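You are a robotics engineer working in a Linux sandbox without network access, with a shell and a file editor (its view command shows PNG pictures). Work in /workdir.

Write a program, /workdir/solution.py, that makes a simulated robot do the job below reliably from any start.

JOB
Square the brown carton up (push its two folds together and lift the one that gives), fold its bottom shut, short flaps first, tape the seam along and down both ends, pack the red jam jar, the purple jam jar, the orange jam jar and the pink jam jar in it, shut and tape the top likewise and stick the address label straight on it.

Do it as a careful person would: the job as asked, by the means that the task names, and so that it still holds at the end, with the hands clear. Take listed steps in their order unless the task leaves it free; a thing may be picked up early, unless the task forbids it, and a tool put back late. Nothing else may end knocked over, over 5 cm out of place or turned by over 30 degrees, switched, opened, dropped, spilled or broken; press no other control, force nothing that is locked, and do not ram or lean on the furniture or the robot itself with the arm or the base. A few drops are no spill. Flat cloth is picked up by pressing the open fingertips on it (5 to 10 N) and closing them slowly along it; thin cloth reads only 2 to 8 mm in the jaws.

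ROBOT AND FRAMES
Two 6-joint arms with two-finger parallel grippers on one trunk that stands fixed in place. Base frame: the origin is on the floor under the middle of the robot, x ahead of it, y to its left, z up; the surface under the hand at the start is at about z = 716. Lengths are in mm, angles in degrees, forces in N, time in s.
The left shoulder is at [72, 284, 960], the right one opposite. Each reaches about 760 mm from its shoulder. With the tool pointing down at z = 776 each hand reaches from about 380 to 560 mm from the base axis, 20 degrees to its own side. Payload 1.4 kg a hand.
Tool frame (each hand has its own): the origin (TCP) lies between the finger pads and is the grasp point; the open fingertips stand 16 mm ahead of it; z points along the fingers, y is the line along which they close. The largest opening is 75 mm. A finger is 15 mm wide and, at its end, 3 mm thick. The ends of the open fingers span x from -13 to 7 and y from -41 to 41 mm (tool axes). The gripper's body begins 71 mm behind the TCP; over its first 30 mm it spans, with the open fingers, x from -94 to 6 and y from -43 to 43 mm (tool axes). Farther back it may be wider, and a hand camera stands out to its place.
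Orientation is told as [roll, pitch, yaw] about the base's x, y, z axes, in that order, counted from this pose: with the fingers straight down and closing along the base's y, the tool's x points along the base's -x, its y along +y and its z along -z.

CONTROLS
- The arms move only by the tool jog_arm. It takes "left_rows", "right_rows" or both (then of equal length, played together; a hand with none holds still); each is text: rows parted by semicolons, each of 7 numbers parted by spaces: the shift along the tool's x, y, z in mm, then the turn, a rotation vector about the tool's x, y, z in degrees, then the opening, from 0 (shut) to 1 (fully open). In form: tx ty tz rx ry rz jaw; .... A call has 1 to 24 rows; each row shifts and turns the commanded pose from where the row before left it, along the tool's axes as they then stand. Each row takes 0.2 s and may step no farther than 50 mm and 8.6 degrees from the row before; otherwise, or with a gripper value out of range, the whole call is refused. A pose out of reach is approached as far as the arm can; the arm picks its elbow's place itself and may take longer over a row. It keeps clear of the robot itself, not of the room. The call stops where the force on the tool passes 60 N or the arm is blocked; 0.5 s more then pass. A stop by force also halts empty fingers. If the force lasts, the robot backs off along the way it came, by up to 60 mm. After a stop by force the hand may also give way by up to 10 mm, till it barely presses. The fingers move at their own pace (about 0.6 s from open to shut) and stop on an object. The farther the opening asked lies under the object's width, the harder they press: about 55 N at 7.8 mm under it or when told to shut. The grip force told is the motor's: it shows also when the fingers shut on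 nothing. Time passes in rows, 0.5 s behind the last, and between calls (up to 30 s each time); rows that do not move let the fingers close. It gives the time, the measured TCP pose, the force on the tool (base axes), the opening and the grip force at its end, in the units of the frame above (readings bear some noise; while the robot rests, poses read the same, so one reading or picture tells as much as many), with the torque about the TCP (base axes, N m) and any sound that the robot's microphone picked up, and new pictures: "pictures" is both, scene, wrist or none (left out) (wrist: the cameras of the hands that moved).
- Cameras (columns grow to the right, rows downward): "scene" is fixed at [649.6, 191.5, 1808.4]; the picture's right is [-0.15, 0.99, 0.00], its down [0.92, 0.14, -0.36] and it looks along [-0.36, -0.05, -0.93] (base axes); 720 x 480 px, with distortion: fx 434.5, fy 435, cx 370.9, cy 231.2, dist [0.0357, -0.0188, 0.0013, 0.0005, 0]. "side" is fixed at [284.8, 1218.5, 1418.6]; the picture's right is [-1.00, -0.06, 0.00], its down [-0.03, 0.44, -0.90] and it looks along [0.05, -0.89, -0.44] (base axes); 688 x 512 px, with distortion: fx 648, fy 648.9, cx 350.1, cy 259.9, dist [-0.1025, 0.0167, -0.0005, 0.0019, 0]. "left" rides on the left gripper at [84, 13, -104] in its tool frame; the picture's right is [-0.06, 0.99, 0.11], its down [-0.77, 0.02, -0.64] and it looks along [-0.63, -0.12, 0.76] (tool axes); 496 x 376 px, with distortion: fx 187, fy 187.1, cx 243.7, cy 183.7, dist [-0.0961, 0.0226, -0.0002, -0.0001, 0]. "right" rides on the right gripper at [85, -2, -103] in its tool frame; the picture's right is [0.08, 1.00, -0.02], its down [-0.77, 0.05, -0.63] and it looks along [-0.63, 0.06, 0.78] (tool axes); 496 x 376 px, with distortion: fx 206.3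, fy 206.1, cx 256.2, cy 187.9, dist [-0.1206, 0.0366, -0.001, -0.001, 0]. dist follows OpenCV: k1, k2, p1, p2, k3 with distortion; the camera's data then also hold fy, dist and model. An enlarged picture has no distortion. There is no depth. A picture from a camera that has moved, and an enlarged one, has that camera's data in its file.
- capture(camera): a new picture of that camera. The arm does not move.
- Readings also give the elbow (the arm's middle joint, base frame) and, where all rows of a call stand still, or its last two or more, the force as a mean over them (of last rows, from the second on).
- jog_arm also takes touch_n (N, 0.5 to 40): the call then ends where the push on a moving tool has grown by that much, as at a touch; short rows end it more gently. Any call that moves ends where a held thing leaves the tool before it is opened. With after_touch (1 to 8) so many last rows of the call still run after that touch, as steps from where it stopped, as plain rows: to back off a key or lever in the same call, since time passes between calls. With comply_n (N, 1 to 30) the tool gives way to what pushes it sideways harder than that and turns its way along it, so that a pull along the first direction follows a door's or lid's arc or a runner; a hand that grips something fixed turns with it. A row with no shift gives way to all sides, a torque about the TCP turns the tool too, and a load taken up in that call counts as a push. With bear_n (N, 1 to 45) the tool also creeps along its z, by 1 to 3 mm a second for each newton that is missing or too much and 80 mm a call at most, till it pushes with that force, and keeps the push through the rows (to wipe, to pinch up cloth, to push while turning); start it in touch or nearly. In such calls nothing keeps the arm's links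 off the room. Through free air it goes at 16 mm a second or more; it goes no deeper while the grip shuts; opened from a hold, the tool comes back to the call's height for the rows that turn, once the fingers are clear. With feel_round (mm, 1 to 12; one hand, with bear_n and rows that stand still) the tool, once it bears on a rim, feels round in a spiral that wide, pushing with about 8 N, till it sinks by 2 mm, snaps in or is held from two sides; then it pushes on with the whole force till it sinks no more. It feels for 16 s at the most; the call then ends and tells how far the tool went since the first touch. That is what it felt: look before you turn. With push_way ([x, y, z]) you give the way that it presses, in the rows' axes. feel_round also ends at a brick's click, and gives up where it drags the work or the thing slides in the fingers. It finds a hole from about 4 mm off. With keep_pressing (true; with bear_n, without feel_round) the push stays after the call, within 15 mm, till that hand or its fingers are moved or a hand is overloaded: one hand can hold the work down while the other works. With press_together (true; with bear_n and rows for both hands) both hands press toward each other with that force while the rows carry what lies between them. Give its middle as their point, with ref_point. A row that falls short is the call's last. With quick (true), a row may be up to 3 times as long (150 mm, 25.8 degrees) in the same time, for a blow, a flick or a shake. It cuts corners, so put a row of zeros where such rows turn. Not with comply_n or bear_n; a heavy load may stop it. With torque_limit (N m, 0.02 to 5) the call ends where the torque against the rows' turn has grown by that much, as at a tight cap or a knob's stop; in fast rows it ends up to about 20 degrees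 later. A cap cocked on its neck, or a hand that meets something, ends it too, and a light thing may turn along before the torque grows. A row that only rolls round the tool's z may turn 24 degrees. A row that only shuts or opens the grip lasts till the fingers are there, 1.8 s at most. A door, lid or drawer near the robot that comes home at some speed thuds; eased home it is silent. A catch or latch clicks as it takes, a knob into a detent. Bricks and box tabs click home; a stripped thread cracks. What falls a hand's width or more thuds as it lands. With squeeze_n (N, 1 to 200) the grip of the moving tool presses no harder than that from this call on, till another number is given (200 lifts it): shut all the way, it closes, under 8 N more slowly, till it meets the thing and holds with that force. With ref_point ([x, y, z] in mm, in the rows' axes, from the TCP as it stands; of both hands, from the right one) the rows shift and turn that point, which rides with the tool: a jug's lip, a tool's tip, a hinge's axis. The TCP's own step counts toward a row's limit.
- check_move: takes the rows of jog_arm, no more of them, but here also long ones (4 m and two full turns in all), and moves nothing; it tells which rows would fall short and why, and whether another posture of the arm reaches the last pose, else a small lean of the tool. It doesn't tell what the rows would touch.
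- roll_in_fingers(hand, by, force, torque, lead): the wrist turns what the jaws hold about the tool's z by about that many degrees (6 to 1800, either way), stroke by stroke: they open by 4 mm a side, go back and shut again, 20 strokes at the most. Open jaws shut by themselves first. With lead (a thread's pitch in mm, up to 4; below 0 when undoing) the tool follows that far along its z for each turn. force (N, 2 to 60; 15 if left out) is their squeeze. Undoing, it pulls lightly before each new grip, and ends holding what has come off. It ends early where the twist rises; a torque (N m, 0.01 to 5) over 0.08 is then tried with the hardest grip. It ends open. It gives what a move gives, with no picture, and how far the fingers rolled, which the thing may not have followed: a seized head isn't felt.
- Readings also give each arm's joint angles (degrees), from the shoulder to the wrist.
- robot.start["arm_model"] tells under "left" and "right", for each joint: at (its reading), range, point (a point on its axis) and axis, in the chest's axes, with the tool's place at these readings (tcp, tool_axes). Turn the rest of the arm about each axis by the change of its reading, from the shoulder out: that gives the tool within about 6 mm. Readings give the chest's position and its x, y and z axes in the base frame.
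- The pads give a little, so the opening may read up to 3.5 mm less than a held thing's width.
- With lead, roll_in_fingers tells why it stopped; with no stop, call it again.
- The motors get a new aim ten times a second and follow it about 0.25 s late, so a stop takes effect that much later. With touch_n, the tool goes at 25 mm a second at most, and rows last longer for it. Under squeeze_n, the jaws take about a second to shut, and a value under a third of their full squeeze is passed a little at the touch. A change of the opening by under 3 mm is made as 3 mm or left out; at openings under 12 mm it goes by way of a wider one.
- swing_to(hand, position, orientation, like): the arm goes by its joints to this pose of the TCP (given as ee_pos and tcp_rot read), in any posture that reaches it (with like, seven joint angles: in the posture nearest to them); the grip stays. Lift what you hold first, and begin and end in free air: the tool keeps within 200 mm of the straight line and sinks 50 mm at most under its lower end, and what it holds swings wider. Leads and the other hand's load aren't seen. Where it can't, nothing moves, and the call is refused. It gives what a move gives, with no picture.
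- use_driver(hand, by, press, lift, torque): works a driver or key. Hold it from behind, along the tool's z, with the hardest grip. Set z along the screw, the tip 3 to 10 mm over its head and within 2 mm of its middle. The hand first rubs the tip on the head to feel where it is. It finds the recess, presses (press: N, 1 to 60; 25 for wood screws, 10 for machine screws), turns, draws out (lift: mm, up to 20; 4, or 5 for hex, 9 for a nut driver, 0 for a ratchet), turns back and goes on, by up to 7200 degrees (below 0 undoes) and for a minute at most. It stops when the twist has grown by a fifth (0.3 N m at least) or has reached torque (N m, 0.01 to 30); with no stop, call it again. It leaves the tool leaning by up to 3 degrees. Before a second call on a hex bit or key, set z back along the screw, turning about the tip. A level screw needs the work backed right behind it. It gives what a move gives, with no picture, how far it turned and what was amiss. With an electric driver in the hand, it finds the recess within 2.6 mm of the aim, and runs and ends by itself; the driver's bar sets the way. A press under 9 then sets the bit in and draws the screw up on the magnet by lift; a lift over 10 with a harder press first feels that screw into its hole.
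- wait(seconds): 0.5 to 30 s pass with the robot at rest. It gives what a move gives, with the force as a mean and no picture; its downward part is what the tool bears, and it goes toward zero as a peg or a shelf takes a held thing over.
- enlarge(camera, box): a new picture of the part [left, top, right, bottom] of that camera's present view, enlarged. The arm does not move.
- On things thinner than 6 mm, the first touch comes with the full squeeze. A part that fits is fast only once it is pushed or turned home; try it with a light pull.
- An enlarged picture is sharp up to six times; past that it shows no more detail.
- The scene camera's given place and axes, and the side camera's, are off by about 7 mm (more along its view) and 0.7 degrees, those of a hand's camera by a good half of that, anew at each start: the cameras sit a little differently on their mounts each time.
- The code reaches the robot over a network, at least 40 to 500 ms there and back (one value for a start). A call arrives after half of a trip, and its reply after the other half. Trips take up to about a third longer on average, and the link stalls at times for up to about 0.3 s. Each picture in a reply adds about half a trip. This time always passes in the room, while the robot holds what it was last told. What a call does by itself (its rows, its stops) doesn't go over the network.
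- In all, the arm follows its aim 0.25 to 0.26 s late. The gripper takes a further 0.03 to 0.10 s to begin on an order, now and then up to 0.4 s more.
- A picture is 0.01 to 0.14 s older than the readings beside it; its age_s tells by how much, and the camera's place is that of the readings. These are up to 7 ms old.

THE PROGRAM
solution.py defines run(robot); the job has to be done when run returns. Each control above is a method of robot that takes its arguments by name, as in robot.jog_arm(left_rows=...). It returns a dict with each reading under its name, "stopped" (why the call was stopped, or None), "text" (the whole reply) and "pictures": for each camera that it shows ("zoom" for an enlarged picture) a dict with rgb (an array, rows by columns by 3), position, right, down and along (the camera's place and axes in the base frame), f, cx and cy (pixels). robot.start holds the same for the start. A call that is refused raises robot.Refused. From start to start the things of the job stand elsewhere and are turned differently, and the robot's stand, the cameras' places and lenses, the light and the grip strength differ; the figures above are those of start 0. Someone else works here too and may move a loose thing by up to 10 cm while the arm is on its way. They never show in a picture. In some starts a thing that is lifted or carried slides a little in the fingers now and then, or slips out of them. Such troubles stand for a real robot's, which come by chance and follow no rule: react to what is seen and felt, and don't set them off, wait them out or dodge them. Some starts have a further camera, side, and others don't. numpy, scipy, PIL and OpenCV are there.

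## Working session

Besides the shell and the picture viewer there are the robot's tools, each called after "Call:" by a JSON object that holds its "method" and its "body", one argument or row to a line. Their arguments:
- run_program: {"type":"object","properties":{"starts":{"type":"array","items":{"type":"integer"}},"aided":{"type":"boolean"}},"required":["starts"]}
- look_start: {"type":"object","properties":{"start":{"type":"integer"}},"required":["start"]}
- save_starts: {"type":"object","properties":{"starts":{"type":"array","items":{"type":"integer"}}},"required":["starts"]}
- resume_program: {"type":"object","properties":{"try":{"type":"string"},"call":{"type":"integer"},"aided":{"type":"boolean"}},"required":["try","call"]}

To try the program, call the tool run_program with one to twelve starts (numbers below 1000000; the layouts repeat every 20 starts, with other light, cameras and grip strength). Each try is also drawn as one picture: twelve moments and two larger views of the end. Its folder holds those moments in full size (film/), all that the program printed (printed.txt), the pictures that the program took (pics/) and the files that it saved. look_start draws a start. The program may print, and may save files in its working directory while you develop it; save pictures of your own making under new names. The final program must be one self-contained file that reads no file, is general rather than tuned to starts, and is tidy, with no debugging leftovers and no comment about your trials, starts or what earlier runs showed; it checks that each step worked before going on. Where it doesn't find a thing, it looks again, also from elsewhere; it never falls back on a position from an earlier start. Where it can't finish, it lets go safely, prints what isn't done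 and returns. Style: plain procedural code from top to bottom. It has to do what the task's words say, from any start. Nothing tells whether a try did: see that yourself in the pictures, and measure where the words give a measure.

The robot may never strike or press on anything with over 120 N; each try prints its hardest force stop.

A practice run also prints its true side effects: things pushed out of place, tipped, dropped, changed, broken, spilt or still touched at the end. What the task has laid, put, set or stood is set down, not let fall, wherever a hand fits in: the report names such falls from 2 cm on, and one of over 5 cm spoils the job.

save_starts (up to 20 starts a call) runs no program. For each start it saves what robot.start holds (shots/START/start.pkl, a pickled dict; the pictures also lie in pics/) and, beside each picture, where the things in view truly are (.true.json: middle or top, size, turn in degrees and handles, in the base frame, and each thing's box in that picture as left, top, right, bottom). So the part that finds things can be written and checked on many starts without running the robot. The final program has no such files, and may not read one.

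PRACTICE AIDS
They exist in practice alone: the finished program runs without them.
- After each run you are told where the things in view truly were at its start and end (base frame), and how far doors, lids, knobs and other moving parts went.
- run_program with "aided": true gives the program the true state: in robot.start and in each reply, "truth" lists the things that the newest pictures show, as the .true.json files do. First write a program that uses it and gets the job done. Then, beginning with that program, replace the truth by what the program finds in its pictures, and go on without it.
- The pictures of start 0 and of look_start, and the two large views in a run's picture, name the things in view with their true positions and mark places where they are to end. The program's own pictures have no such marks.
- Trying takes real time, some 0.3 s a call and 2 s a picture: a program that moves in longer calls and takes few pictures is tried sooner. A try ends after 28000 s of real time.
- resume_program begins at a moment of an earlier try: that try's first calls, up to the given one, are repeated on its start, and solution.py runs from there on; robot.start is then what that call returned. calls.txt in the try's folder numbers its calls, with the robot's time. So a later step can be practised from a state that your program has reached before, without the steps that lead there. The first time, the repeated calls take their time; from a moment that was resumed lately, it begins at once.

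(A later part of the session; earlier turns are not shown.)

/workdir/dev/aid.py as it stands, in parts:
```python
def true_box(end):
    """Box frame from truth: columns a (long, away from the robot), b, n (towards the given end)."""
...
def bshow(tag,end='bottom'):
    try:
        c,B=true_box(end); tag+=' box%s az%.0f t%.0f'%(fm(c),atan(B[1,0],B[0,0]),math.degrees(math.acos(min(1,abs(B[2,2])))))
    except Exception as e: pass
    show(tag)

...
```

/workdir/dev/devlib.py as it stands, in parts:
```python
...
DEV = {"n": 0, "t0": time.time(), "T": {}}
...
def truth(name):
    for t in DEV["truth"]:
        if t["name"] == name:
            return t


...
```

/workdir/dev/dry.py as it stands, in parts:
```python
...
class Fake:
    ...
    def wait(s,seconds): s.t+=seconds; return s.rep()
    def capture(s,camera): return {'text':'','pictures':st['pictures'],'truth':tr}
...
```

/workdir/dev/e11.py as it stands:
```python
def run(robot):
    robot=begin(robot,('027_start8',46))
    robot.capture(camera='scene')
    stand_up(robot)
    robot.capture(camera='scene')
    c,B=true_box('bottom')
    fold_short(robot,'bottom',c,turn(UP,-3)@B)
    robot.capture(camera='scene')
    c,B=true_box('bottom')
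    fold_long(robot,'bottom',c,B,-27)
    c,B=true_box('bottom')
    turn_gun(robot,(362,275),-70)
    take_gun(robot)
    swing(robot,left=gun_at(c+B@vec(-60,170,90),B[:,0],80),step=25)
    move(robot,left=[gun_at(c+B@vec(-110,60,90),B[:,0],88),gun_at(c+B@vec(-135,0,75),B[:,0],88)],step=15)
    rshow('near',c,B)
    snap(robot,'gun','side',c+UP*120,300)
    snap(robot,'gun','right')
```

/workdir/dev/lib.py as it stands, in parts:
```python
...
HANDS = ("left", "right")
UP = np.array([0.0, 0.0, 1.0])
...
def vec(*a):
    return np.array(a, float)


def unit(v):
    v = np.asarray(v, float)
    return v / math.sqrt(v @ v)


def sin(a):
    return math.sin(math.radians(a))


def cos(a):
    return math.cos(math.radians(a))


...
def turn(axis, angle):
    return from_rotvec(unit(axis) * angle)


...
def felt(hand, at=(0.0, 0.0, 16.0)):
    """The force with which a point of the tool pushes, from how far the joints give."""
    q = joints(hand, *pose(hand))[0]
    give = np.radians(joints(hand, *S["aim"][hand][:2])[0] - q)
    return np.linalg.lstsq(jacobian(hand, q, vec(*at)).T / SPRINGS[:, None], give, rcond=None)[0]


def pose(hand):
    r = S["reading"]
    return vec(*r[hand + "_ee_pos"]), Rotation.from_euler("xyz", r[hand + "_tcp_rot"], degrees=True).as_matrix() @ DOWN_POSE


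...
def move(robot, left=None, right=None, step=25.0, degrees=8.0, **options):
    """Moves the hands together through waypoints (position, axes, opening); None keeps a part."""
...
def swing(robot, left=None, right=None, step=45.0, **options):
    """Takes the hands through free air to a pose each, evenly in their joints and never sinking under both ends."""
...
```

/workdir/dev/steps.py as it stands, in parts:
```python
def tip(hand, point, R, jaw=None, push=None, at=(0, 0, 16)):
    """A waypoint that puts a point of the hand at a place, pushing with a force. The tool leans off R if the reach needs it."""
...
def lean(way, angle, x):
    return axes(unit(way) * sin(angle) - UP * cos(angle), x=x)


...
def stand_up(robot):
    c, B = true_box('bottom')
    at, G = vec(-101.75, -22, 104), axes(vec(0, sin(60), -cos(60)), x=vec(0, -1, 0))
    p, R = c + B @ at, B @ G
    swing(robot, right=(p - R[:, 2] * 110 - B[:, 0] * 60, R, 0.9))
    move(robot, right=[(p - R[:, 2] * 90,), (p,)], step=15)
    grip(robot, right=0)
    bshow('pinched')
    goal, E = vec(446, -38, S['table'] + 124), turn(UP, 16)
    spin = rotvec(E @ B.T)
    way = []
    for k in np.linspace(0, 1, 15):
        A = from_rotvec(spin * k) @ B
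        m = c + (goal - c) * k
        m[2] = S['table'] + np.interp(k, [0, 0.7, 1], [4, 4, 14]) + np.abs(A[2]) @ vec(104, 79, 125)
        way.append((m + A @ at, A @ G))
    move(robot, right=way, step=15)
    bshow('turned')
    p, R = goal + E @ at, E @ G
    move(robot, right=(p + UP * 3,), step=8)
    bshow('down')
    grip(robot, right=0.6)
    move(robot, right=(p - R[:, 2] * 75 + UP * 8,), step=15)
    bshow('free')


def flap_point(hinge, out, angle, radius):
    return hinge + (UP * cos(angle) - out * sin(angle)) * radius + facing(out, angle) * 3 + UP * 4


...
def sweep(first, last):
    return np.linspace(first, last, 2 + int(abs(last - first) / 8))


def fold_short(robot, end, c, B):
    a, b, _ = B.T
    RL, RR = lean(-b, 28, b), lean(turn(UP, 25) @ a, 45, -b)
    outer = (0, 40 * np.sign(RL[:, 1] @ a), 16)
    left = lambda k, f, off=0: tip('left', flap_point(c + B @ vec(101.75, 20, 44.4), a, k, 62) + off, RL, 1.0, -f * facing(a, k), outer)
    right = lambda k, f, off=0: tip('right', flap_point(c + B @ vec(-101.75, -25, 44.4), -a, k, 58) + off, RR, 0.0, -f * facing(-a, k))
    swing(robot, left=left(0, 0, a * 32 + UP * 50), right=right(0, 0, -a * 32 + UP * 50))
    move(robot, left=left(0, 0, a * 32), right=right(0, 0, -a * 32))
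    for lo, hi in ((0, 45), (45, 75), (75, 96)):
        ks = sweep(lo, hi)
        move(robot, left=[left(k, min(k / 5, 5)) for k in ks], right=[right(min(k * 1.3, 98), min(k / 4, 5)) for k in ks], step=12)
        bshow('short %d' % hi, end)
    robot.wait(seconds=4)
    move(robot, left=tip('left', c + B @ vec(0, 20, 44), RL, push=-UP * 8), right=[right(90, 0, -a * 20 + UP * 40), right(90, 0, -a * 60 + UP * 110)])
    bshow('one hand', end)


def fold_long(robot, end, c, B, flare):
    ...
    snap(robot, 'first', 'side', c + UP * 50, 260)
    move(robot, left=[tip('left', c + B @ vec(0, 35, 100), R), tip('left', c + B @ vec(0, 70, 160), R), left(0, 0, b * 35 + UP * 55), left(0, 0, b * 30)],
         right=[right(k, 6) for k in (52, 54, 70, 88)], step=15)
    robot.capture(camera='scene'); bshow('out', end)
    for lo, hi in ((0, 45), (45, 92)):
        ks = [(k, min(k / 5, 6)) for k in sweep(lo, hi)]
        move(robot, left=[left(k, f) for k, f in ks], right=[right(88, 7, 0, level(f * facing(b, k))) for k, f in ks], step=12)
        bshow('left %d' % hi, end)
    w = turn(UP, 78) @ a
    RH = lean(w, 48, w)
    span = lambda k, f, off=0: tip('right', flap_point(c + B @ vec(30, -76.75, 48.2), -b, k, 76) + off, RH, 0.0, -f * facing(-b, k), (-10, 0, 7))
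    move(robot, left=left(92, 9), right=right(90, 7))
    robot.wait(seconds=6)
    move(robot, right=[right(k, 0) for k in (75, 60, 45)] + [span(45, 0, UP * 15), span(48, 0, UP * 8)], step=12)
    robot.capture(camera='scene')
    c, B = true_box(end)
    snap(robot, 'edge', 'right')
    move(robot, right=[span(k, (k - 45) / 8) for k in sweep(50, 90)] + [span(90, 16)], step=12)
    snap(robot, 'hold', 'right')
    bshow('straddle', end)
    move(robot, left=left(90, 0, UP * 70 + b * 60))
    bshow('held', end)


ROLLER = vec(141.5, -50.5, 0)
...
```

Call:
{"method": "resume_program", "body": {
  "try": "027_start8",
  "call": 46,
  "aided": true
}}

```text
start 8: the program ran to its end; ended at 305 s after 50 calls; force stops 0; side effects: jam carton left bottom is still touched; jam gun is still touched; jam carton back bottom is still touched; picture: runs/034_start8/film.png
truly, at the start (base frame, mm): brown carton middle [490.0, 56.0, 728.0], turned -92.0 degrees; jam jar middle [404.0, -410.0, 764.0], turned 81.0 degrees; brown carton inside top [448.0, 58.0, 805.0], turned -92.0 degrees; jam jar middle [425.0, -314.0, 764.0], turned 14.0 degrees; jam jar middle [522.0, -363.0, 764.0], turned -23.0 degrees; jam jar middle [469.0, -422.0, 764.0], turned -18.0 degrees; address label middle [417.0, 453.0, 802.0], turned -76.0 degrees; hand towel middle [326.0, -770.0, 887.0], its own corners [[190.0, -1007.0, 887.0], [488.0, -983.0, 887.0], [457.0, -541.0, 887.0], [159.0, -565.0, 887.0]], 100% lying open; soap bar drawer middle [352.0, -704.0, 782.0], slid to 0.0 (shut 0.0, open 270.0); label feeder middle [442.0, 459.0, 764.0], turned -76.0 degrees; red tape gun middle [457.0, 305.0, 755.0], turned -5.0 degrees; jar tray middle [469.0, -369.0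, 733.0], turned -112.0 degrees; brown carton left bottom flap middle [408.0, 84.0, 735.0], turned to 0.0 degrees (shut 90.0, open 0.0)
truly, at the end (base frame, mm): brown carton middle [404.0, 23.0, 873.0], turned -122.0 degrees; jam jar middle [404.0, -410.0, 764.0], turned 81.0 degrees; brown carton inside top [475.0, -22.0, 899.0], turned -122.0 degrees; jam jar middle [425.0, -314.0, 764.0], turned 14.0 degrees; jam jar middle [522.0, -363.0, 764.0], turned -23.0 degrees; jam jar middle [469.0, -422.0, 764.0], turned -18.0 degrees; address label middle [417.0, 453.0, 802.0], turned -76.0 degrees; brown carton left bottom flap middle [506.0, 30.0, 902.0], turned to 90.5 degrees (shut 90.0, open 0.0); brown carton back bottom flap middle [504.0, -48.0, 898.0], turned to 90.3 degrees (shut 90.0, open 0.0); red tape gun middle [333.0, -110.0, 1074.0], turned 108.0 degrees; brown carton left wall middle [521.0, 66.0, 858.0], turned to 87.4 degrees (shut 90.0, open 0.0); brown carton front bottom flap middle [421.0, 12.0, 957.0], turned to 5.6 degrees (shut 90.0, open 0.0); brown carton right bottom flap middle [440.0, -79.0, 901.0], turned to 90.0 degrees (shut 90.0, open 0.0); brown carton back wall middle [528.0, -63.0, 843.0], turned to 92.6 degrees (shut 90.0, open 0.0); brown carton right wall middle [411.0, -106.0, 858.0], turned to 87.4 degrees (shut 90.0, open 0.0); brown carton front top flap middle [390.0, 33.0, 788.0], turned to -0.8 degrees (shut 90.0, open 0.0)
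truly, parts that move: soap bar drawer slides from 0 (shut) to 270 (open) mm: 0 at the start, 0 to 0 on the way, 0 at the end; brown carton left bottom flap turns from 90 (shut) to 0 (open) degrees: 0 at the start, 0 to 100 on the way, 90.5 at the end; brown carton right wall turns from 90 (shut) to 0 (open) degrees: 90.8 at the start, 70.8 to 90.8 on the way, 87.4 at the end; brown carton right bottom flap turns from 90 (shut) to 0 (open) degrees: -1.2 at the start, -1.9 to 106 on the way, 90 at the end; brown carton right top flap turns from 90 (shut) to 0 (open) degrees: 0.1 at the start, 0.1 to 0.1 on the way, 0.1 at the end; brown carton back wall turns from 90 (shut) to 0 (open) degrees: 89.2 at the start, 89.2 to 109.2 on the way, 92.6 at the end; brown carton back bottom flap turns from 90 (shut) to 0 (open) degrees: -27.4 at the start, -27.4 to 90.3 on the way, 90.3 at the end; brown carton front bottom flap turns from 90 (shut) to 0 (open) degrees: -0 at the start, -1.4 to 9.2 on the way, 5.6 at the end
t1 | bbf=-27 btf=-2 bw=109 lw=71 rw=71  L(333,382,963) F(-0,-0,1) g0 R(349,-73,958) F(1,3,-3) g3
   !! LIMIT call 54 right 5 / 6 [ 372.2 -149.6  999.5] [   5.5   21.8   85.2   90.7   31.6 -110.4] -2.7
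   [54] right hand out of reach, approached as far as the arm can: row 6 (row 6: joint 4 at its end (1 is at the shoulder); short by 7.0 m
[54 212s/29s] free box(424,5,850) az34 t0 | bbf=-27 bw=109 rw=71  L(333,382,963) F(-0,-0,1) g0 R(368,-130,989) F(-0,-0,-0) g45
[58 220s/39s] short 45 box(417,12,850) az41 t0 | bbf=-27 lbf=46 rbf=47 bw=93 lw=87 rw=87  L(423,33,939) F(-3,-2,-2) g75 R(391,-45,931) F(2,2,-4) g0
[59 222s/43s] short 75 box(416,12,850) az41 t0 | bbf=-27 lbf=70 rbf=79 bw=93 lw=87 rw=87  L(411,24,915) F(-1,-1,-4) g75 R(403,-36,900) F(-1,-1,-5) g0
[60 224s/45s] short 96 box(417,11,850) az41 t0 | bbf=-27 lbf=81 rbf=86 bw=93 lw=87 rw=87  L(411,23,901) F(1,-1,-8) g75 R(399,-39,893) F(-1,-1,-4) g0
[62 231s/55s] one hand box(416,12,850) az41 t0 | bbf=-27 lbf=94 rbf=100 bw=93 lw=87 rw=87  L(410,24,886) F(-1,1,-5) g75 R(349,-68,1008) F(-2,-1,2) g0
   !! ARMS call 67 12 / 13 2
[67 242s/73s] right 20 box(417,12,850) az41 t0 | bbf=28 lbf=100 rbf=106 bw=93 lw=87 rw=87  L(410,21,880) F(2,-2,-5) g75 R(477,-5,965) F(-3,3,-2) g0
   !! ARMS call 68 4 / 5 -12
   [68] right hand out of reach, approached as far as the arm can: row 5 (row 5: the arm would meet the other arm; short by 6.0 mm and 1.0
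[68 244s/76s] right 50 box(416,12,850) az41 t0 | bbf=44 lbf=100 rbf=106 bw=93 lw=87 rw=87  L(410,23,880) F(1,-1,-5) g75 R(466,7,953) F(-2,4,-5) g0
   !! ARMS call 70 0 / 20 -7
[71 249s/85s] out box(415,15,850) az41 t0 | bbf=90 lbf=90 rbf=90 btf=3 bw=93 lw=87 rw=87  L(308,66,958) F(0,-1,-1) g0 R(455,21,910) F(0,1,-7) g0
[72 252s/90s] left 45 box(424,8,850) az56 t0 | bbf=90 fbf=9 lbf=90 rbf=90 bw=93 lw=87 rw=87  L(339,22,923) F(3,-3,-1) g0 R(459,24,910) F(-3,4,-7) g0
[73 254s/95s] left 92 box(433,1,850) az57 t0 | bbf=90 fbf=5 lbf=90 rbf=90 btf=9 ftf=-6 bw=93 lw=87 rw=87  L(343,19,886) F(5,-5,-10) g0 R(468,17,908) F(-2,2,-7) g0
[80 270s/124s] straddle box(448,-9,849) az56 t3 | bbf=90 lbf=90 rbf=90 bw=93 lw=87 rw=87  L(336,29,861) F(1,-1,-3) g0 R(470,38,904) F(-1,8,-14) g0
[81 272s/127s] held box(448,-9,849) az56 t3 | bbf=90 lbf=90 rbf=90 btf=18 bw=93 lw=87 rw=87  L(346,8,974) F(-0,1,1) g0 R(470,38,904) F(-1,8,-14) g0
   [94] the right forearm leant on something, up to 16 N
[94] near read(-79,37,79) true(-81,69,90) beta97 roll8 F (-2,-12,-5) box (2,-22,21) -122.0 [90, 6, -1] []
```

```bash
cd /workdir && ./v 4 440 'gun|edge|hold'
```

```text
(no output)
```

View /workdir/out/a.png

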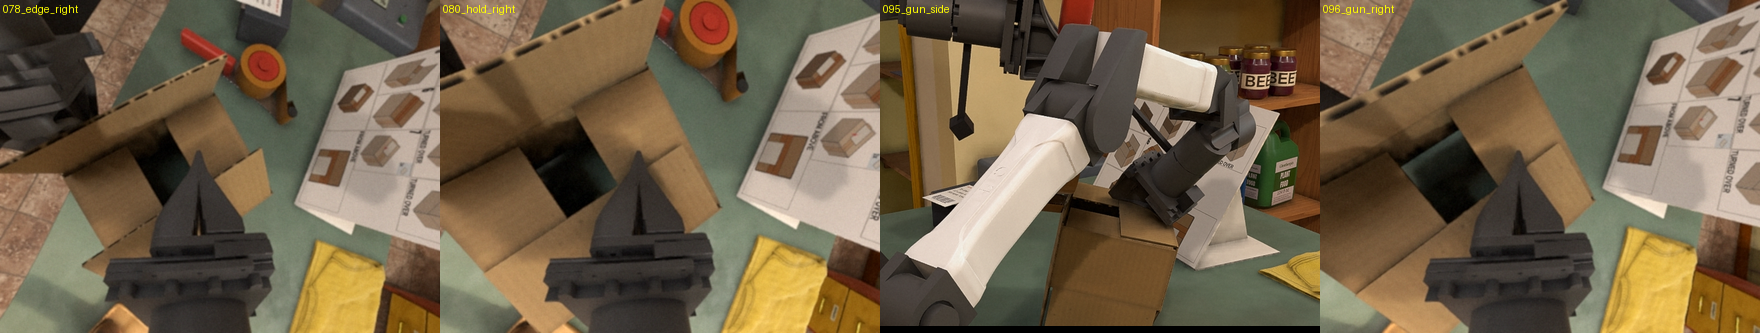

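```bash
cd /workdir && python3 - <<'E'
s=open('/workdir/dev/steps.py').read()
i=s.index("def fold_short"); j=s.index("    w = turn(UP, 78) @ a")
s=s[:i]+'''def opposed(left, right, squeeze):
    """Waypoints for two fingers (point, axes, opening, downward force, place on the hand) that squeeze along one line."""
    line = unit((right[0] - left[0]) * (1, 1, 0)) * squeeze
    return [tip(h, point, R, jaw, s * line - UP * down, *at) for h, s, (point, R, jaw, down, *at) in zip(HANDS, (1, -1), (left, right))]


def both(robot, pairs, **options):
    return move(robot, left=[p[0] for p in pairs], right=[p[1] for p in pairs], **options)


def fold_short(robot, end, c, B):
    a, b, _ = B.T
    RL, RR = lean(-b, 28, b), lean(turn(UP, 25) @ a, 45, -b)
    outer = (0, 40 * np.sign(RL[:, 1] @ a), 16)
    far, near = c + B @ vec(101.75, 20, 44.4), c + B @ vec(-101.75, -15, 44.4)

    def at(k, f, out=0, up=0):
        lead = min(k * 1.25, 98)
        return opposed((flap_point(far, a, k, 62) + a * out + UP * up, RL, 1.0, f * sin(k), outer),
                       (flap_point(near, -a, lead, 58) - a * out + UP * up, RR, 0.0, f * sin(lead)), f * cos(k))
    swing(robot, *at(0, 0, 32, 50))
    both(robot, [at(0, 0, 32)] + [at(k, min(k / 5, 5)) for k in sweep(0, 96)], step=12)
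    bshow('short', end)
    robot.wait(seconds=4)
    move(robot, left=tip('left', c + B @ vec(0, 20, 46), RL, push=-UP * 7), right=[at(90, 0, 20, 40)[1], at(90, 0, 60, 110)[1]])
    bshow('one hand', end)


def fold_long(robot, end, c, B, flare):
    a, b, _ = B.T
    p, R = pose('left')
    hold = p + 16 * R[:, 2]
    hold[2] = c[2] + 46
    RL, RR = lean(-b, 38, -a), lean(turn(UP, -25) @ b, 38, -a)
    left = lambda k, f, off=0: (flap_point(c + B @ vec(0, 76.75, 48.2), b, k, 54) + off, RL, 0.0, f * sin(k))
    right = lambda k, f, off=0: (flap_point(c + B @ vec(0, -76.75, 48.2), -b, k, 56) + off, RR, 0.0, f * sin(k))
    swing(robot, right=tip('right', *right(flare, 0, -b * 35 + UP * 55)[:3]))
    move(robot, right=tip('right', *right(flare, 0, -b * 30)[:3]))
    ks = [(k, np.clip((k - flare) / 6, 0, 5)) for k in sweep(flare, 45)]
    both(robot, [opposed((hold, R, 1.0, 7), right(k, f), f * cos(k)) for k, f in ks], step=12)
    bshow('right', end)
    out = [(c + B @ vec(0, 35, 100), R, 1.0, 0), (c + B @ vec(0, 70, 165), R, 1.0, 0), left(0, 0, b * 35 + UP * 60), left(0, 0, b * 30)]
    both(robot, [opposed(o, right(k, 7), 0) for o, k in zip(out, (50, 60, 78, 88))], step=15)
    robot.capture(camera='scene'); bshow('out', end)
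    both(robot, [opposed(left(k, min(k / 5, 7)), right(88, 9), min(k / 5, 5) * cos(k)) for k in sweep(0, 92)], step=12)
    bshow('left', end)
'''+s[j:]
s=s.replace('''    move(robot, left=left(92, 9), right=right(90, 7))
''','''    move(robot, *opposed(left(92, 11), right(90, 7), 0))
''').replace("[right(k, 0) for k in (75, 60, 45)] + [span(45, 0, UP * 15),","[tip('right', *right(k, 0, UP * (90 - k) / 3)[:3]) for k in (75, 60, 45)] + [span(45, 0, UP * 25),").replace("left=left(90, 0, UP * 70 + b * 60))","left=tip('left', *left(90, 0, UP * 70 + b * 60)[:3]))")
s=s.replace("(p - R[:, 2] * 75 + UP * 8,)","tip('right', p - R[:, 2] * 50 + UP * 20, R)")
open('/workdir/dev/steps.py','w').write(s)
s=open('/workdir/dev/e11.py').read()
s=s.replace("('027_start8',46))\n    robot.capture(camera='scene')\n    stand_up(robot)","('034_start8',54))")
open('/workdir/dev/e11.py','w').write(s)
E
./mk dev/aid.py dev/steps.py dev/e11.py; python3 dev/dry.py | head
```

```text
   !! ARMS call 64 15 / 17 1
   !! LIMIT call 71 right 14 / 24 [454.  -18.8 982.8] [20.  66.5 13.8 97.2 48.8 36.5] -9.9
   !! LIMIT call 84 left 29 / 30 [411.7 291.9 827. ] [  -0.5   12.9  129.8   29.3   90.6 -175.5] -57.5
   !! LIMIT call 86 left 5 / 6 [411.7 291.9 747. ] [  -0.5   27.7  134.4    9.9   90.6 -175.5] -57.5
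   !! LIMIT call 88 left 0 / 13 [411.7 291.9 765.5] [  -0.5   23.9  133.9   14.2   90.6 -175.5] -57.5
   !! LIMIT call 89 left 0 / 28 [414.3 279.1 993.9] [  -1.2   -1.1  105.4   64.9   91.9 -169.4] -51.4
dry time 99
```

```bash
cd /workdir && python3 - <<'E'
s=open('/workdir/dev/steps.py').read()
s=s.replace(" + [span(45, 0, UP * 25), span(48, 0, UP * 8)], step=12)",", step=12)\n    swing(robot, right=span(48, 0, UP * 12))")
open('/workdir/dev/steps.py','w').write(s)
E
./mk dev/aid.py dev/steps.py dev/e11.py; python3 dev/dry.py | head -3
```

```text
   !! ARMS call 64 15 / 17 1
   !! LIMIT call 85 left 29 / 30 [411.7 291.9 827. ] [  -0.5   12.9  129.8   29.3   90.6 -175.5] -57.5
   !! LIMIT call 87 left 5 / 6 [411.7 291.9 747. ] [  -0.5   27.7  134.4    9.9   90.6 -175.5] -57.5
```

Call:
{"method": "resume_program", "body": {
  "try": "034_start8",
  "call": 54,
  "aided": true
}}

```text
start 8: the program crashed; ended at 285 s after 31 calls; force stops 0; side effects: jam gun was pushed out of place; jam carton is still touched; jam carton right bottom is still touched; jam carton front bottom is still touched; picture: runs/035_start8/film.png
truly, at the start (base frame, mm): brown carton middle [490.0, 56.0, 728.0], turned -92.0 degrees; jam jar middle [404.0, -410.0, 764.0], turned 81.0 degrees; brown carton inside top [448.0, 58.0, 805.0], turned -92.0 degrees; jam jar middle [425.0, -314.0, 764.0], turned 14.0 degrees; jam jar middle [522.0, -363.0, 764.0], turned -23.0 degrees; jam jar middle [469.0, -422.0, 764.0], turned -18.0 degrees; address label middle [417.0, 453.0, 802.0], turned -76.0 degrees; hand towel middle [326.0, -770.0, 887.0], its own corners [[190.0, -1007.0, 887.0], [488.0, -983.0, 887.0], [457.0, -541.0, 887.0], [159.0, -565.0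, 887.0]], 100% lying open; soap bar drawer middle [352.0, -704.0, 782.0], slid to 0.0 (shut 0.0, open 270.0); label feeder middle [442.0, 459.0, 764.0], turned -76.0 degrees; red tape gun middle [457.0, 305.0, 755.0], turned -5.0 degrees; jar tray middle [469.0, -369.0, 733.0], turned -112.0 degrees; brown carton left bottom flap middle [408.0, 84.0, 735.0], turned to 0.0 degrees (shut 90.0, open 0.0)
truly, at the end (base frame, mm): brown carton middle [370.0, 348.0, 840.0], turned 146.0 degrees; jam jar middle [404.0, -410.0, 764.0], turned 81.0 degrees; jam jar middle [425.0, -314.0, 764.0], turned 14.0 degrees; jam jar middle [522.0, -363.0, 764.0], turned -23.0 degrees; jam jar middle [469.0, -422.0, 764.0], turned -18.0 degrees; address label middle [417.0, 453.0, 802.0], turned -76.0 degrees; brown carton front top flap middle [350.0, 317.0, 762.0], turned to 4.2 degrees (shut 90.0, open 0.0); brown carton right wall middle [243.0, 349.0, 869.0], turned to 87.1 degrees (shut 90.0, open 0.0); brown carton right top flap middle [226.0, 321.0, 793.0], turned to 1.3 degrees (shut 90.0, open 0.0); brown carton right bottom flap middle [283.0, 351.0, 929.0], turned to 58.4 degrees (shut 90.0, open 0.0); brown carton left bottom flap middle [390.0, 264.0, 895.0], turned to 116.9 degrees (shut 90.0, open 0.0); brown carton front bottom flap middle [389.0, 378.0, 919.0], turned to -1.5 degrees (shut 90.0, open 0.0); brown carton back wall middle [285.0, 236.0, 901.0], turned to 92.9 degrees (shut 90.0, open 0.0); brown carton left wall middle [412.0, 235.0, 871.0], turned to 87.1 degrees (shut 90.0, open 0.0); brown carton back top flap middle [266.0, 207.0, 821.0], turned to 0.7 degrees (shut 90.0, open 0.0); brown carton left top flap middle [393.0, 207.0, 796.0], turned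 to 1.4 degrees (shut 90.0, open 0.0)
truly, parts that move: soap bar drawer slides from 0 (shut) to 270 (open) mm: 0 at the start, 0 to 0 on the way, 0 at the end; brown carton left bottom flap turns from 90 (shut) to 0 (open) degrees: 0 at the start, 0 to 154.4 on the way, 116.9 at the end; brown carton right wall turns from 90 (shut) to 0 (open) degrees: 90.8 at the start, 70.8 to 92.7 on the way, 87.1 at the end; brown carton right bottom flap turns from 90 (shut) to 0 (open) degrees: -1.2 at the start, -1.9 to 84.7 on the way, 58.4 at the end; brown carton right top flap turns from 90 (shut) to 0 (open) degrees: 0.1 at the start, -0.9 to 2.8 on the way, 1.3 at the end; brown carton back wall turns from 90 (shut) to 0 (open) degrees: 89.2 at the start, 87.6 to 109.2 on the way, 92.9 at the end; brown carton back bottom flap turns from 90 (shut) to 0 (open) degrees: -27.4 at the start, -27.4 to 5.7 on the way, -12.2 at the end; brown carton front bottom flap turns from 90 (shut) to 0 (open) degrees: -0 at the start, -5.2 to -0 on the way, -1.5 at the end
[58 222s/45s] short box(427,-8,850) az35 t0 | bbf=-27 fbf=-5 lbf=62 rbf=81 bw=95 lw=85 rw=85  L(429,22,912) F(-1,-2,-9) g75 R(397,-29,899) F(-0,0,-6) g0
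[60 229s/57s] one hand box(424,-4,850) az34 t0 | bbf=-27 fbf=-3 lbf=68 rbf=46 bw=94 lw=86 rw=86  L(426,23,908) F(-1,-1,-9) g75 R(342,-59,1001) F(-2,-1,2) g0
   !! ARMS call 64 16 / 17 1
[64 238s/72s] right box(421,8,850) az33 t0 | bbf=6 lbf=73 rbf=52 ftf=8 bw=89 lw=91 rw=91  L(430,31,899) F(1,-5,-8) g75 R(465,-55,952) F(-3,8,-7) g0
[67 245s/84s] out box(381,28,850) az31 t0 | bbf=-6 lbf=42 rbf=46 bw=88 lw=92 rw=92  L(364,87,961) F(1,-1,-2) g0 R(440,-35,884) F(-0,1,-2) g0
[68 249s/90s] left box(387,52,850) az28 t0 | bbf=-6 lbf=79 rbf=46 bw=91 lw=89 rw=89  L(394,30,877) F(0,-0,-3) g0 R(436,-38,871) F(-0,-0,-0) g0
   !! ARMS call 75 16 / 25 -8
[77 270s/126s] straddle box(358,142,850) az35 t0 | bbf=-12 lbf=90 rbf=44 bw=89 lw=91 rw=91  L(365,59,844) F(2,-4,-3) g0 R(418,75,896) F(-3,4,-14) g0
   !! ARMS call 78 0 / 7 7
[78 272s/130s] held box(355,147,850) az35 t0 | bbf=-12 lbf=55 rbf=38 btf=-5 bw=90 lw=90 rw=90  L(345,142,974) F(0,-0,-0) g0 R(414,80,896) F(-2,2,-13) g0
Traceback (most recent call last):
  File "solution.py", line 569, in run
    take_gun(robot)
    ~~~~~~~~^^^^^^^
  File "solution.py", line 546, in take_gun
    g, G = true_gun()
           ~~~~~~~~^^
  File "solution.py", line 528, in true_gun
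    return vec(*t['centre']) - UP * 5, turn(UP, t['yaw'])
                ~^^^^^^^^^^
TypeError: 'NoneType' object is not subscriptable
```

```bash
cd /workdir && ./v 4 440 'gun|edge|hold'
```

```text
(no output)
```

View /workdir/out/a.png

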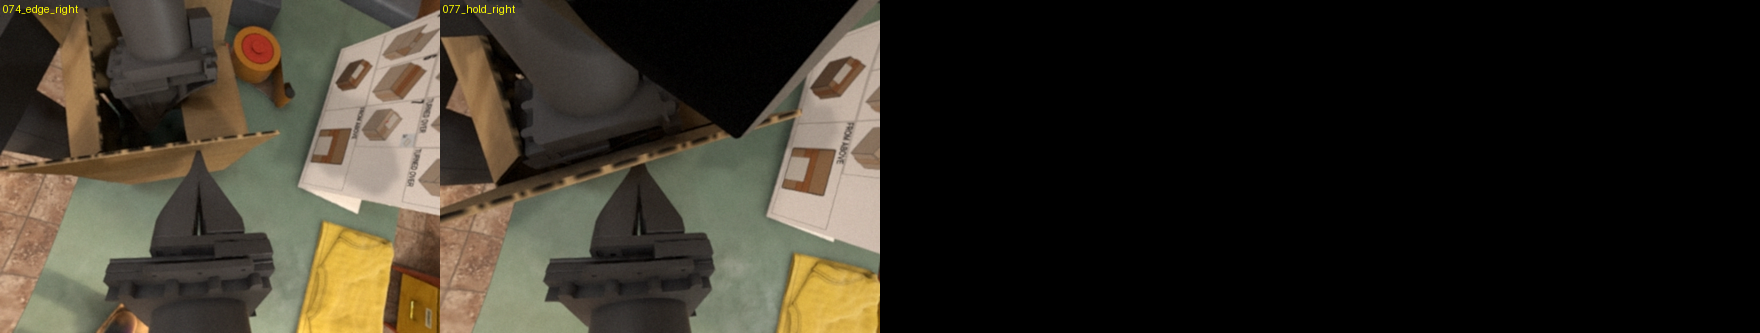

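```bash
cd /workdir && python3 - <<'E'
s=open('/workdir/dev/steps.py').read()
s=s.replace("c + B @ vec(-101.75, -15, 44.4)","c + B @ vec(-101.75, -52, 44.4)").replace("lean(turn(UP, 25) @ a, 45, -b)","lean(turn(UP, 12) @ a, 42, -b)")
s=s.replace("    both(robot, [at(0, 0, 32)] + [at(k, min(k / 5, 5)) for k in sweep(0, 96)], step=12)\n","""    both(robot, [at(0, 0, 40)] + [at(k, min(k / 5, 5)) for k in sweep(0, 40)], step=12)
    bshow('short', end)
    both(robot, [at(k, min(k / 5, 5)) for k in sweep(40, 96)], step=12)
""").replace("at(0, 0, 32, 50)","at(0, 0, 40, 50)")
s=s.replace("    bshow('one hand', end)\n","    bshow('one hand', end)\n    assert truth('brown carton right %s flap' % end)['now'] > 75\n")
s=s.replace("    bshow('held', end)\n","    bshow('held', end)\n    assert truth('brown carton front %s flap' % end)['now'] > 75\n")
open('/workdir/dev/steps.py','w').write(s)
E
sed -i 's/turn(UP,-3)@B/B/' dev/e11.py; ./mk dev/aid.py dev/steps.py dev/e11.py; python3 dev/dry.py 2>&1| grep '!!' | head -3
```

```text
(no output)
```

Call:
{"method": "resume_program", "body": {
  "try": "034_start8",
  "call": 54,
  "aided": true
}}

```text
start 8: the program crashed; ended at 229 s after 6 calls; force stops 0; side effects: jam carton left bottom is still touched; picture: runs/036_start8/film.png
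truly, at the start (base frame, mm): brown carton middle [490.0, 56.0, 728.0], turned -92.0 degrees; jam jar middle [404.0, -410.0, 764.0], turned 81.0 degrees; brown carton inside top [448.0, 58.0, 805.0], turned -92.0 degrees; jam jar middle [425.0, -314.0, 764.0], turned 14.0 degrees; jam jar middle [522.0, -363.0, 764.0], turned -23.0 degrees; jam jar middle [469.0, -422.0, 764.0], turned -18.0 degrees; address label middle [417.0, 453.0, 802.0], turned -76.0 degrees; hand towel middle [326.0, -770.0, 887.0], its own corners [[190.0, -1007.0, 887.0], [488.0, -983.0, 887.0], [457.0, -541.0, 887.0], [159.0, -565.0, 887.0]], 100% lying open; soap bar drawer middle [352.0, -704.0, 782.0], slid to 0.0 (shut 0.0, open 270.0); label feeder middle [442.0, 459.0, 764.0], turned -76.0 degrees; red tape gun middle [457.0, 305.0, 755.0], turned -5.0 degrees; jar tray middle [469.0, -369.0, 733.0], turned -112.0 degrees; brown carton left bottom flap middle [408.0, 84.0, 735.0], turned to 0.0 degrees (shut 90.0, open 0.0)
truly, at the end (base frame, mm): brown carton middle [375.0, 65.0, 850.0], turned -135.0 degrees; jam jar middle [404.0, -410.0, 764.0], turned 81.0 degrees; brown carton inside top [429.0, 11.0, 892.0], turned -135.0 degrees; jam jar middle [425.0, -314.0, 764.0], turned 14.0 degrees; jam jar middle [522.0, -363.0, 764.0], turned -23.0 degrees; jam jar middle [469.0, -422.0, 764.0], turned -18.0 degrees; address label middle [417.0, 453.0, 802.0], turned -76.0 degrees; brown carton front bottom flap middle [374.0, 66.0, 937.0], turned to -1.4 degrees (shut 90.0, open 0.0); brown carton left bottom flap middle [492.0, 66.0, 908.0], turned to 69.0 degrees (shut 90.0, open 0.0); brown carton right bottom flap middle [370.0, -44.0, 932.0], turned to 7.0 degrees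 (shut 90.0, open 0.0); brown carton back bottom flap middle [517.0, -32.0, 931.0], turned to -30.1 degrees (shut 90.0, open 0.0); brown carton back wall middle [504.0, -18.0, 850.0], turned to 77.4 degrees (shut 90.0, open 0.0); brown carton right wall middle [367.0, -48.0, 850.0], turned to 102.6 degrees (shut 90.0, open 0.0); brown carton left wall middle [511.0, 96.0, 850.0], turned to 102.6 degrees (shut 90.0, open 0.0); brown carton front top flap middle [374.0, 66.0, 764.0], turned to -1.1 degrees (shut 90.0, open 0.0); brown carton back top flap middle [501.0, -15.0, 764.0], turned to 6.6 degrees (shut 90.0, open 0.0)
truly, parts that move: soap bar drawer slides from 0 (shut) to 270 (open) mm: 0 at the start, 0 to 0 on the way, 0 at the end; brown carton left bottom flap turns from 90 (shut) to 0 (open) degrees: 0 at the start, 0 to 69 on the way, 69 at the end; brown carton right bottom flap turns from 90 (shut) to 0 (open) degrees: -1.2 at the start, -1.2 to 16.1 on the way, 7 at the end; brown carton back bottom flap turns from 90 (shut) to 0 (open) degrees: -27.4 at the start, -30.1 to -27.4 on the way, -30.1 at the end; brown carton right wall turns from 90 (shut) to 0 (open) degrees: 70.9 at the start, 70.9 to 104.2 on the way, 102.6 at the end; brown carton back wall turns from 90 (shut) to 0 (open) degrees: 109.1 at the start, 75.8 to 109.1 on the way, 77.4 at the end; brown carton front bottom flap turns from 90 (shut) to 0 (open) degrees: 0 at the start, -1.7 to 0 on the way, -1.4 at the end; brown carton right top flap turns from 90 (shut) to 0 (open) degrees: 0.1 at the start, 0.1 to 0.1 on the way, 0.1 at the end
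[57 220s/10s] short box(429,14,850) az40 t0 | bbf=-27 lbf=42 rbf=16 bw=76 lw=104 rw=104  L(433,33,944) F(-3,-3,-1) g75 R(391,-72,922) F(1,2,-1) g0
[58 222s/14s] short box(438,23,850) az45 t0 | bbf=-30 lbf=67 rbf=7 bw=76 lw=104 rw=104  L(431,28,913) F(-2,-3,-10) g75 R(407,-80,882) F(4,3,-8) g0
[60 229s/24s] one hand box(439,24,850) az45 t0 | bbf=-30 lbf=69 rbf=7 btf=7 bw=77 lw=103 rw=103  L(430,30,911) F(-1,-3,-11) g75 R(369,-94,1002) F(-2,-1,2) g0
Traceback (most recent call last):
  File "solution.py", line 567, in run
    fold_short(robot,'bottom',c,B)
    ~~~~~~~~~~^^^^^^^^^^^^^^^^^^^^
  File "solution.py", line 488, in fold_short
    assert truth('brown carton right %s flap' % end)['now'] > 75
           ^^^^^^^^^^^^^^^^^^^^^^^^^^^^^^^^^^^^^^^^^^^^^^^^^^^^^
AssertionError
```

```bash
cd /workdir && ./v 4 440 'gun|edge|hold'
```

```text
ls: cannot access 'runs/036_start8/my/*.png': No such file or directory
Traceback (most recent call last):
  File "/workdir/dev/m.py", line 7, in <module>
    h=max(i.height for i in ims);rows=(len(ims)+cols-1)//cols
ValueError: max() iterable argument is empty
```

View /workdir/out/a.png

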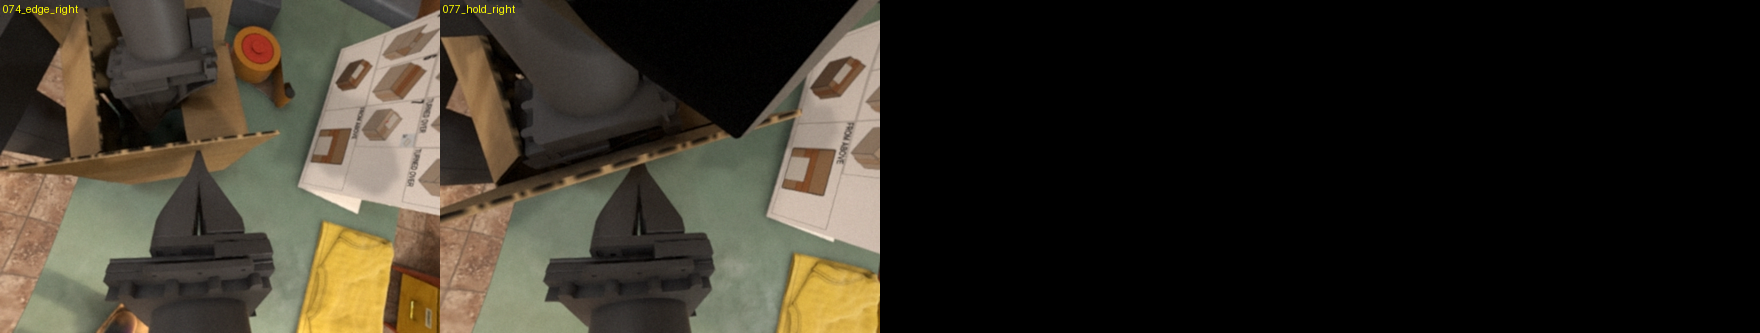

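```bash
cd /workdir && python3 - <<'E'
s=open('/workdir/dev/steps.py').read()
s=s.replace("c + B @ vec(-101.75, -52, 44.4)","c + B @ vec(-101.75, -12, 44.4)").replace("lean(turn(UP, 12) @ a, 42, -b)","lean(turn(UP, 22) @ a, 45, -b)").replace("at(k, min(k / 5, 5))","at(k, min(k / 8, 4))")
s=s.replace("def fold_short","""def true_up(robot, c, B, skew):
    a, b, _ = B.T
    across = b * sin(skew) + a * cos(skew)
    RL, RR = lean(-b, 28, b), lean(turn(UP, 22) @ a, 45, -b)
    outer = (0, 40 * np.sign(RL[:, 1] @ a), 16)
    far, near = c + a * 104 + across * 35 + UP * 100, c - a * 104 - across * 40 + UP * 100
    at = lambda out, up=0: opposed((far + a * out + UP * up, RL, 1.0, 0, outer), (near - a * out + UP * up, RR, 0.0, 0), 0)
    swing(robot, *at(35, 55))
    both(robot, [at(35), at(-42)], step=12)
    bshow('squeezed')
    both(robot, [at(25), at(35, 55)], step=12)
    bshow('trued')


def fold_short""")
open('/workdir/dev/steps.py','w').write(s)
s=open('/workdir/dev/e11.py').read()
s=s.replace("    fold_short(","    true_up(robot,c,B,DEV['w'])\n    c,B=true_box('bottom')\n    fold_short(")
open('/workdir/dev/e11.py','w').write(s)
E
sed -i 's#^cd /workdir; r=#cd /workdir; rm -f out/a.png; r=#' v; ./mk dev/aid.py dev/steps.py dev/e11.py; python3 dev/dry.py 2>&1| grep '!!' | head -3
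```

```text
(no output)
```

Call:
{"method": "resume_program", "body": {
  "try": "034_start8",
  "call": 54,
  "aided": true
}}

```text
start 8: the program crashed; ended at 279 s after 27 calls; force stops 0; side effects: jam carton back is still touched; picture: runs/037_start8/film.png
truly, at the start (base frame, mm): brown carton middle [490.0, 56.0, 728.0], turned -92.0 degrees; jam jar middle [404.0, -410.0, 764.0], turned 81.0 degrees; brown carton inside top [448.0, 58.0, 805.0], turned -92.0 degrees; jam jar middle [425.0, -314.0, 764.0], turned 14.0 degrees; jam jar middle [522.0, -363.0, 764.0], turned -23.0 degrees; jam jar middle [469.0, -422.0, 764.0], turned -18.0 degrees; address label middle [417.0, 453.0, 802.0], turned -76.0 degrees; hand towel middle [326.0, -770.0, 887.0], its own corners [[190.0, -1007.0, 887.0], [488.0, -983.0, 887.0], [457.0, -541.0, 887.0], [159.0, -565.0, 887.0]], 100% lying open; soap bar drawer middle [352.0, -704.0, 782.0], slid to 0.0 (shut 0.0, open 270.0); label feeder middle [442.0, 459.0, 764.0], turned -76.0 degrees; red tape gun middle [457.0, 305.0, 755.0], turned -5.0 degrees; jar tray middle [469.0, -369.0, 733.0], turned -112.0 degrees; brown carton left bottom flap middle [408.0, 84.0, 735.0], turned to 0.0 degrees (shut 90.0, open 0.0)
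truly, at the end (base frame, mm): brown carton middle [297.0, 194.0, 850.0], turned -141.0 degrees; jam jar middle [404.0, -410.0, 764.0], turned 81.0 degrees; brown carton inside top [345.0, 135.0, 892.0], turned -141.0 degrees; jam jar middle [425.0, -314.0, 764.0], turned 14.0 degrees; jam jar middle [522.0, -363.0, 764.0], turned -23.0 degrees; jam jar middle [469.0, -422.0, 764.0], turned -18.0 degrees; address label middle [417.0, 453.0, 802.0], turned -76.0 degrees; brown carton back bottom flap middle [399.0, 78.0, 936.0], turned to -2.2 degrees (shut 90.0, open 0.0); brown carton back wall middle [398.0, 79.0, 850.0], turned to 87.6 degrees (shut 90.0, open 0.0); brown carton right bottom flap middle [287.0, 89.0, 924.0], turned to 39.6 degrees (shut 90.0, open 0.0); brown carton front bottom flap middle [296.0, 195.0, 936.0], turned to -1.4 degrees (shut 90.0, open 0.0); brown carton left bottom flap middle [405.0, 181.0, 919.0], turned to 50.6 degrees (shut 90.0, open 0.0); brown carton back top flap middle [401.0, 76.0, 764.0], turned to -6.2 degrees (shut 90.0, open 0.0); brown carton left wall middle [427.0, 201.0, 850.0], turned to 92.4 degrees (shut 90.0, open 0.0); brown carton right wall middle [268.0, 73.0, 850.0], turned to 92.4 degrees (shut 90.0, open 0.0); brown carton left top flap middle [427.0, 201.0, 768.0], turned to -0.0 degrees (shut 90.0, open 0.0)
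truly, parts that move: soap bar drawer slides from 0 (shut) to 270 (open) mm: 0 at the start, 0 to 0 on the way, 0 at the end; brown carton left bottom flap turns from 90 (shut) to 0 (open) degrees: 0 at the start, 0 to 87.1 on the way, 50.6 at the end; brown carton right bottom flap turns from 90 (shut) to 0 (open) degrees: -1.2 at the start, -1.2 to 82.5 on the way, 39.6 at the end; brown carton back bottom flap turns from 90 (shut) to 0 (open) degrees: -27.4 at the start, -27.4 to 16.8 on the way, -2.2 at the end; brown carton right wall turns from 90 (shut) to 0 (open) degrees: 70.9 at the start, 70.9 to 108 on the way, 92.4 at the end; brown carton back wall turns from 90 (shut) to 0 (open) degrees: 109.1 at the start, 72 to 109.1 on the way, 87.6 at the end; brown carton front bottom flap turns from 90 (shut) to 0 (open) degrees: 0 at the start, -3.4 to 0 on the way, -1.4 at the end; brown carton right top flap turns from 90 (shut) to 0 (open) degrees: 0.1 at the start, 0.1 to 0.1 on the way, 0.1 at the end
[57 218s/8s] squeezed box(426,4,851) az39 t0 | bbf=-27 lbf=9 rbf=9 bw=72 lw=108 rw=108  L(442,64,946) F(-2,-2,1) g75 R(379,-75,942) F(0,1,0) g0
[58 221s/11s] trued box(424,-3,850) az39 t0 | bbf=-27 bw=81 lw=99 rw=99  L(494,96,1006) F(-1,0,-0) g75 R(320,-110,1003) F(-2,-1,2) g0
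[60 226s/17s] short box(423,-6,850) az39 t0 | bbf=-27 fbf=-3 lbf=32 rbf=41 bw=83 lw=97 rw=97  L(432,28,948) F(-2,-2,-2) g75 R(382,-49,936) F(2,3,-3) g0
[61 229s/21s] short box(428,-4,850) az39 t0 | bbf=-27 fbf=-3 lbf=66 rbf=77 bw=87 lw=93 rw=93  L(426,21,910) F(-0,-3,-8) g74 R(404,-38,902) F(-1,0,-5) g0
[63 236s/30s] one hand box(427,-4,850) az39 t0 | bbf=-27 lbf=68 rbf=79 bw=87 lw=93 rw=93  L(426,21,908) F(-1,-2,-10) g74 R(350,-75,1002) F(-1,-1,1) g0
   !! ARMS call 67 15 / 17 -3
[67 245s/44s] right box(421,1,850) az41 t0 | bbf=17 lbf=78 rbf=82 ftf=5 bw=91 lw=89 rw=89  L(426,25,897) F(2,-4,-8) g75 R(462,-50,955) F(-2,8,-8) g0
[70 252s/54s] out box(386,22,850) az39 t0 | bbf=4 lbf=44 rbf=48 btf=-4 bw=90 lw=90 rw=90  L(359,80,963) F(1,-1,-2) g0 R(449,-34,902) F(-1,3,-7) g0
[71 256s/60s] left box(382,38,850) az37 t0 | lbf=73 rbf=48 bw=93 lw=87 rw=87  L(390,23,885) F(2,-2,-6) g0 R(443,-23,901) F(0,0,-8) g0
   !! ARMS call 78 19 / 25 -4
[80 276s/90s] straddle box(352,131,850) az39 t0 | bbf=-2 lbf=85 rbf=41 bw=88 lw=92 rw=92  L(372,54,851) F(2,-4,-6) g0 R(412,66,898) F(-2,6,-15) g0
[81 279s/93s] held box(348,137,850) az39 t0 | bbf=-2 lbf=51 rbf=40 btf=-6 bw=88 lw=92 rw=92  L(335,124,974) F(-1,2,1) g0 R(408,71,898) F(-2,4,-14) g0
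Traceback (most recent call last):
  File "solution.py", line 586, in run
    fold_long(robot,'bottom',c,B,-27)
    ~~~~~~~~~^^^^^^^^^^^^^^^^^^^^^^^^
  File "solution.py", line 538, in fold_long
    assert truth('brown carton front %s flap' % end)['now'] > 75
           ^^^^^^^^^^^^^^^^^^^^^^^^^^^^^^^^^^^^^^^^^^^^^^^^^^^^^
AssertionError
```

```bash
cd /workdir && ./v 4 440 'gun|edge|hold'
```

```text
(no output)
```

View /workdir/out/a.png

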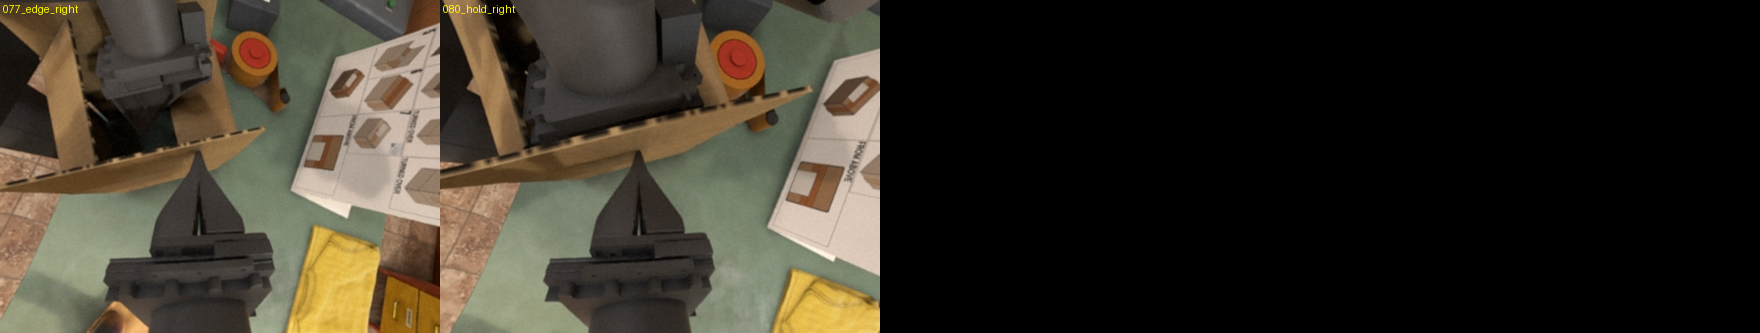

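```bash
cd /workdir && python3 - <<'E'
s=open('/workdir/dev/steps.py').read()
s=s.replace("def true_up","""def sink(robot, hand, height, most):
    \"\"\"Presses the fingertips down to a height, with no more than so many newtons. Gives the force that it took.\"\"\"
    for _ in range(4):
        p, R = pose(hand)
        point, down = p + 16 * R[:, 2], -felt(hand)[2]
        if point[2] < height + 3 or down > most - 2:
            break
        move(robot, **{hand: tip(hand, vec(*point[:2], max(height, point[2] - 12)), R, push=-UP * min(down + 1, most - 4))})
    return -felt(hand)[2]


def true_up""")
s=s.replace("""    robot.wait(seconds=4)
    move(robot, left=tip('left', c + B @ vec(0, 20, 46), RL, push=-UP * 7), right=[at(90, 0, 20, 40)[1], at(90, 0, 60, 110)[1]])
""","""    sink(robot, 'right', c[2] + 42, 12)
    sink(robot, 'left', c[2] + 44, 18)
    move(robot, right=[at(90, 0, 20, 40)[1], at(90, 0, 60, 110)[1]])
    sink(robot, 'left', c[2] + 38, 22)
""").replace("    hold[2] = c[2] + 46\n","    down = -felt('left')[2]\n").replace("(hold, R, 1.0, 7)","(hold, R, 1.0, down)").replace("at(-42)","at(-32)")
s=s.replace("    bshow('right', end)\n","    bshow('right', end)\n    assert truth('brown carton back %s flap' % end)['now'] > 30\n")
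open('/workdir/dev/steps.py','w').write(s)
E
./mk dev/aid.py dev/steps.py dev/e11.py
```

```text
(no output)
```

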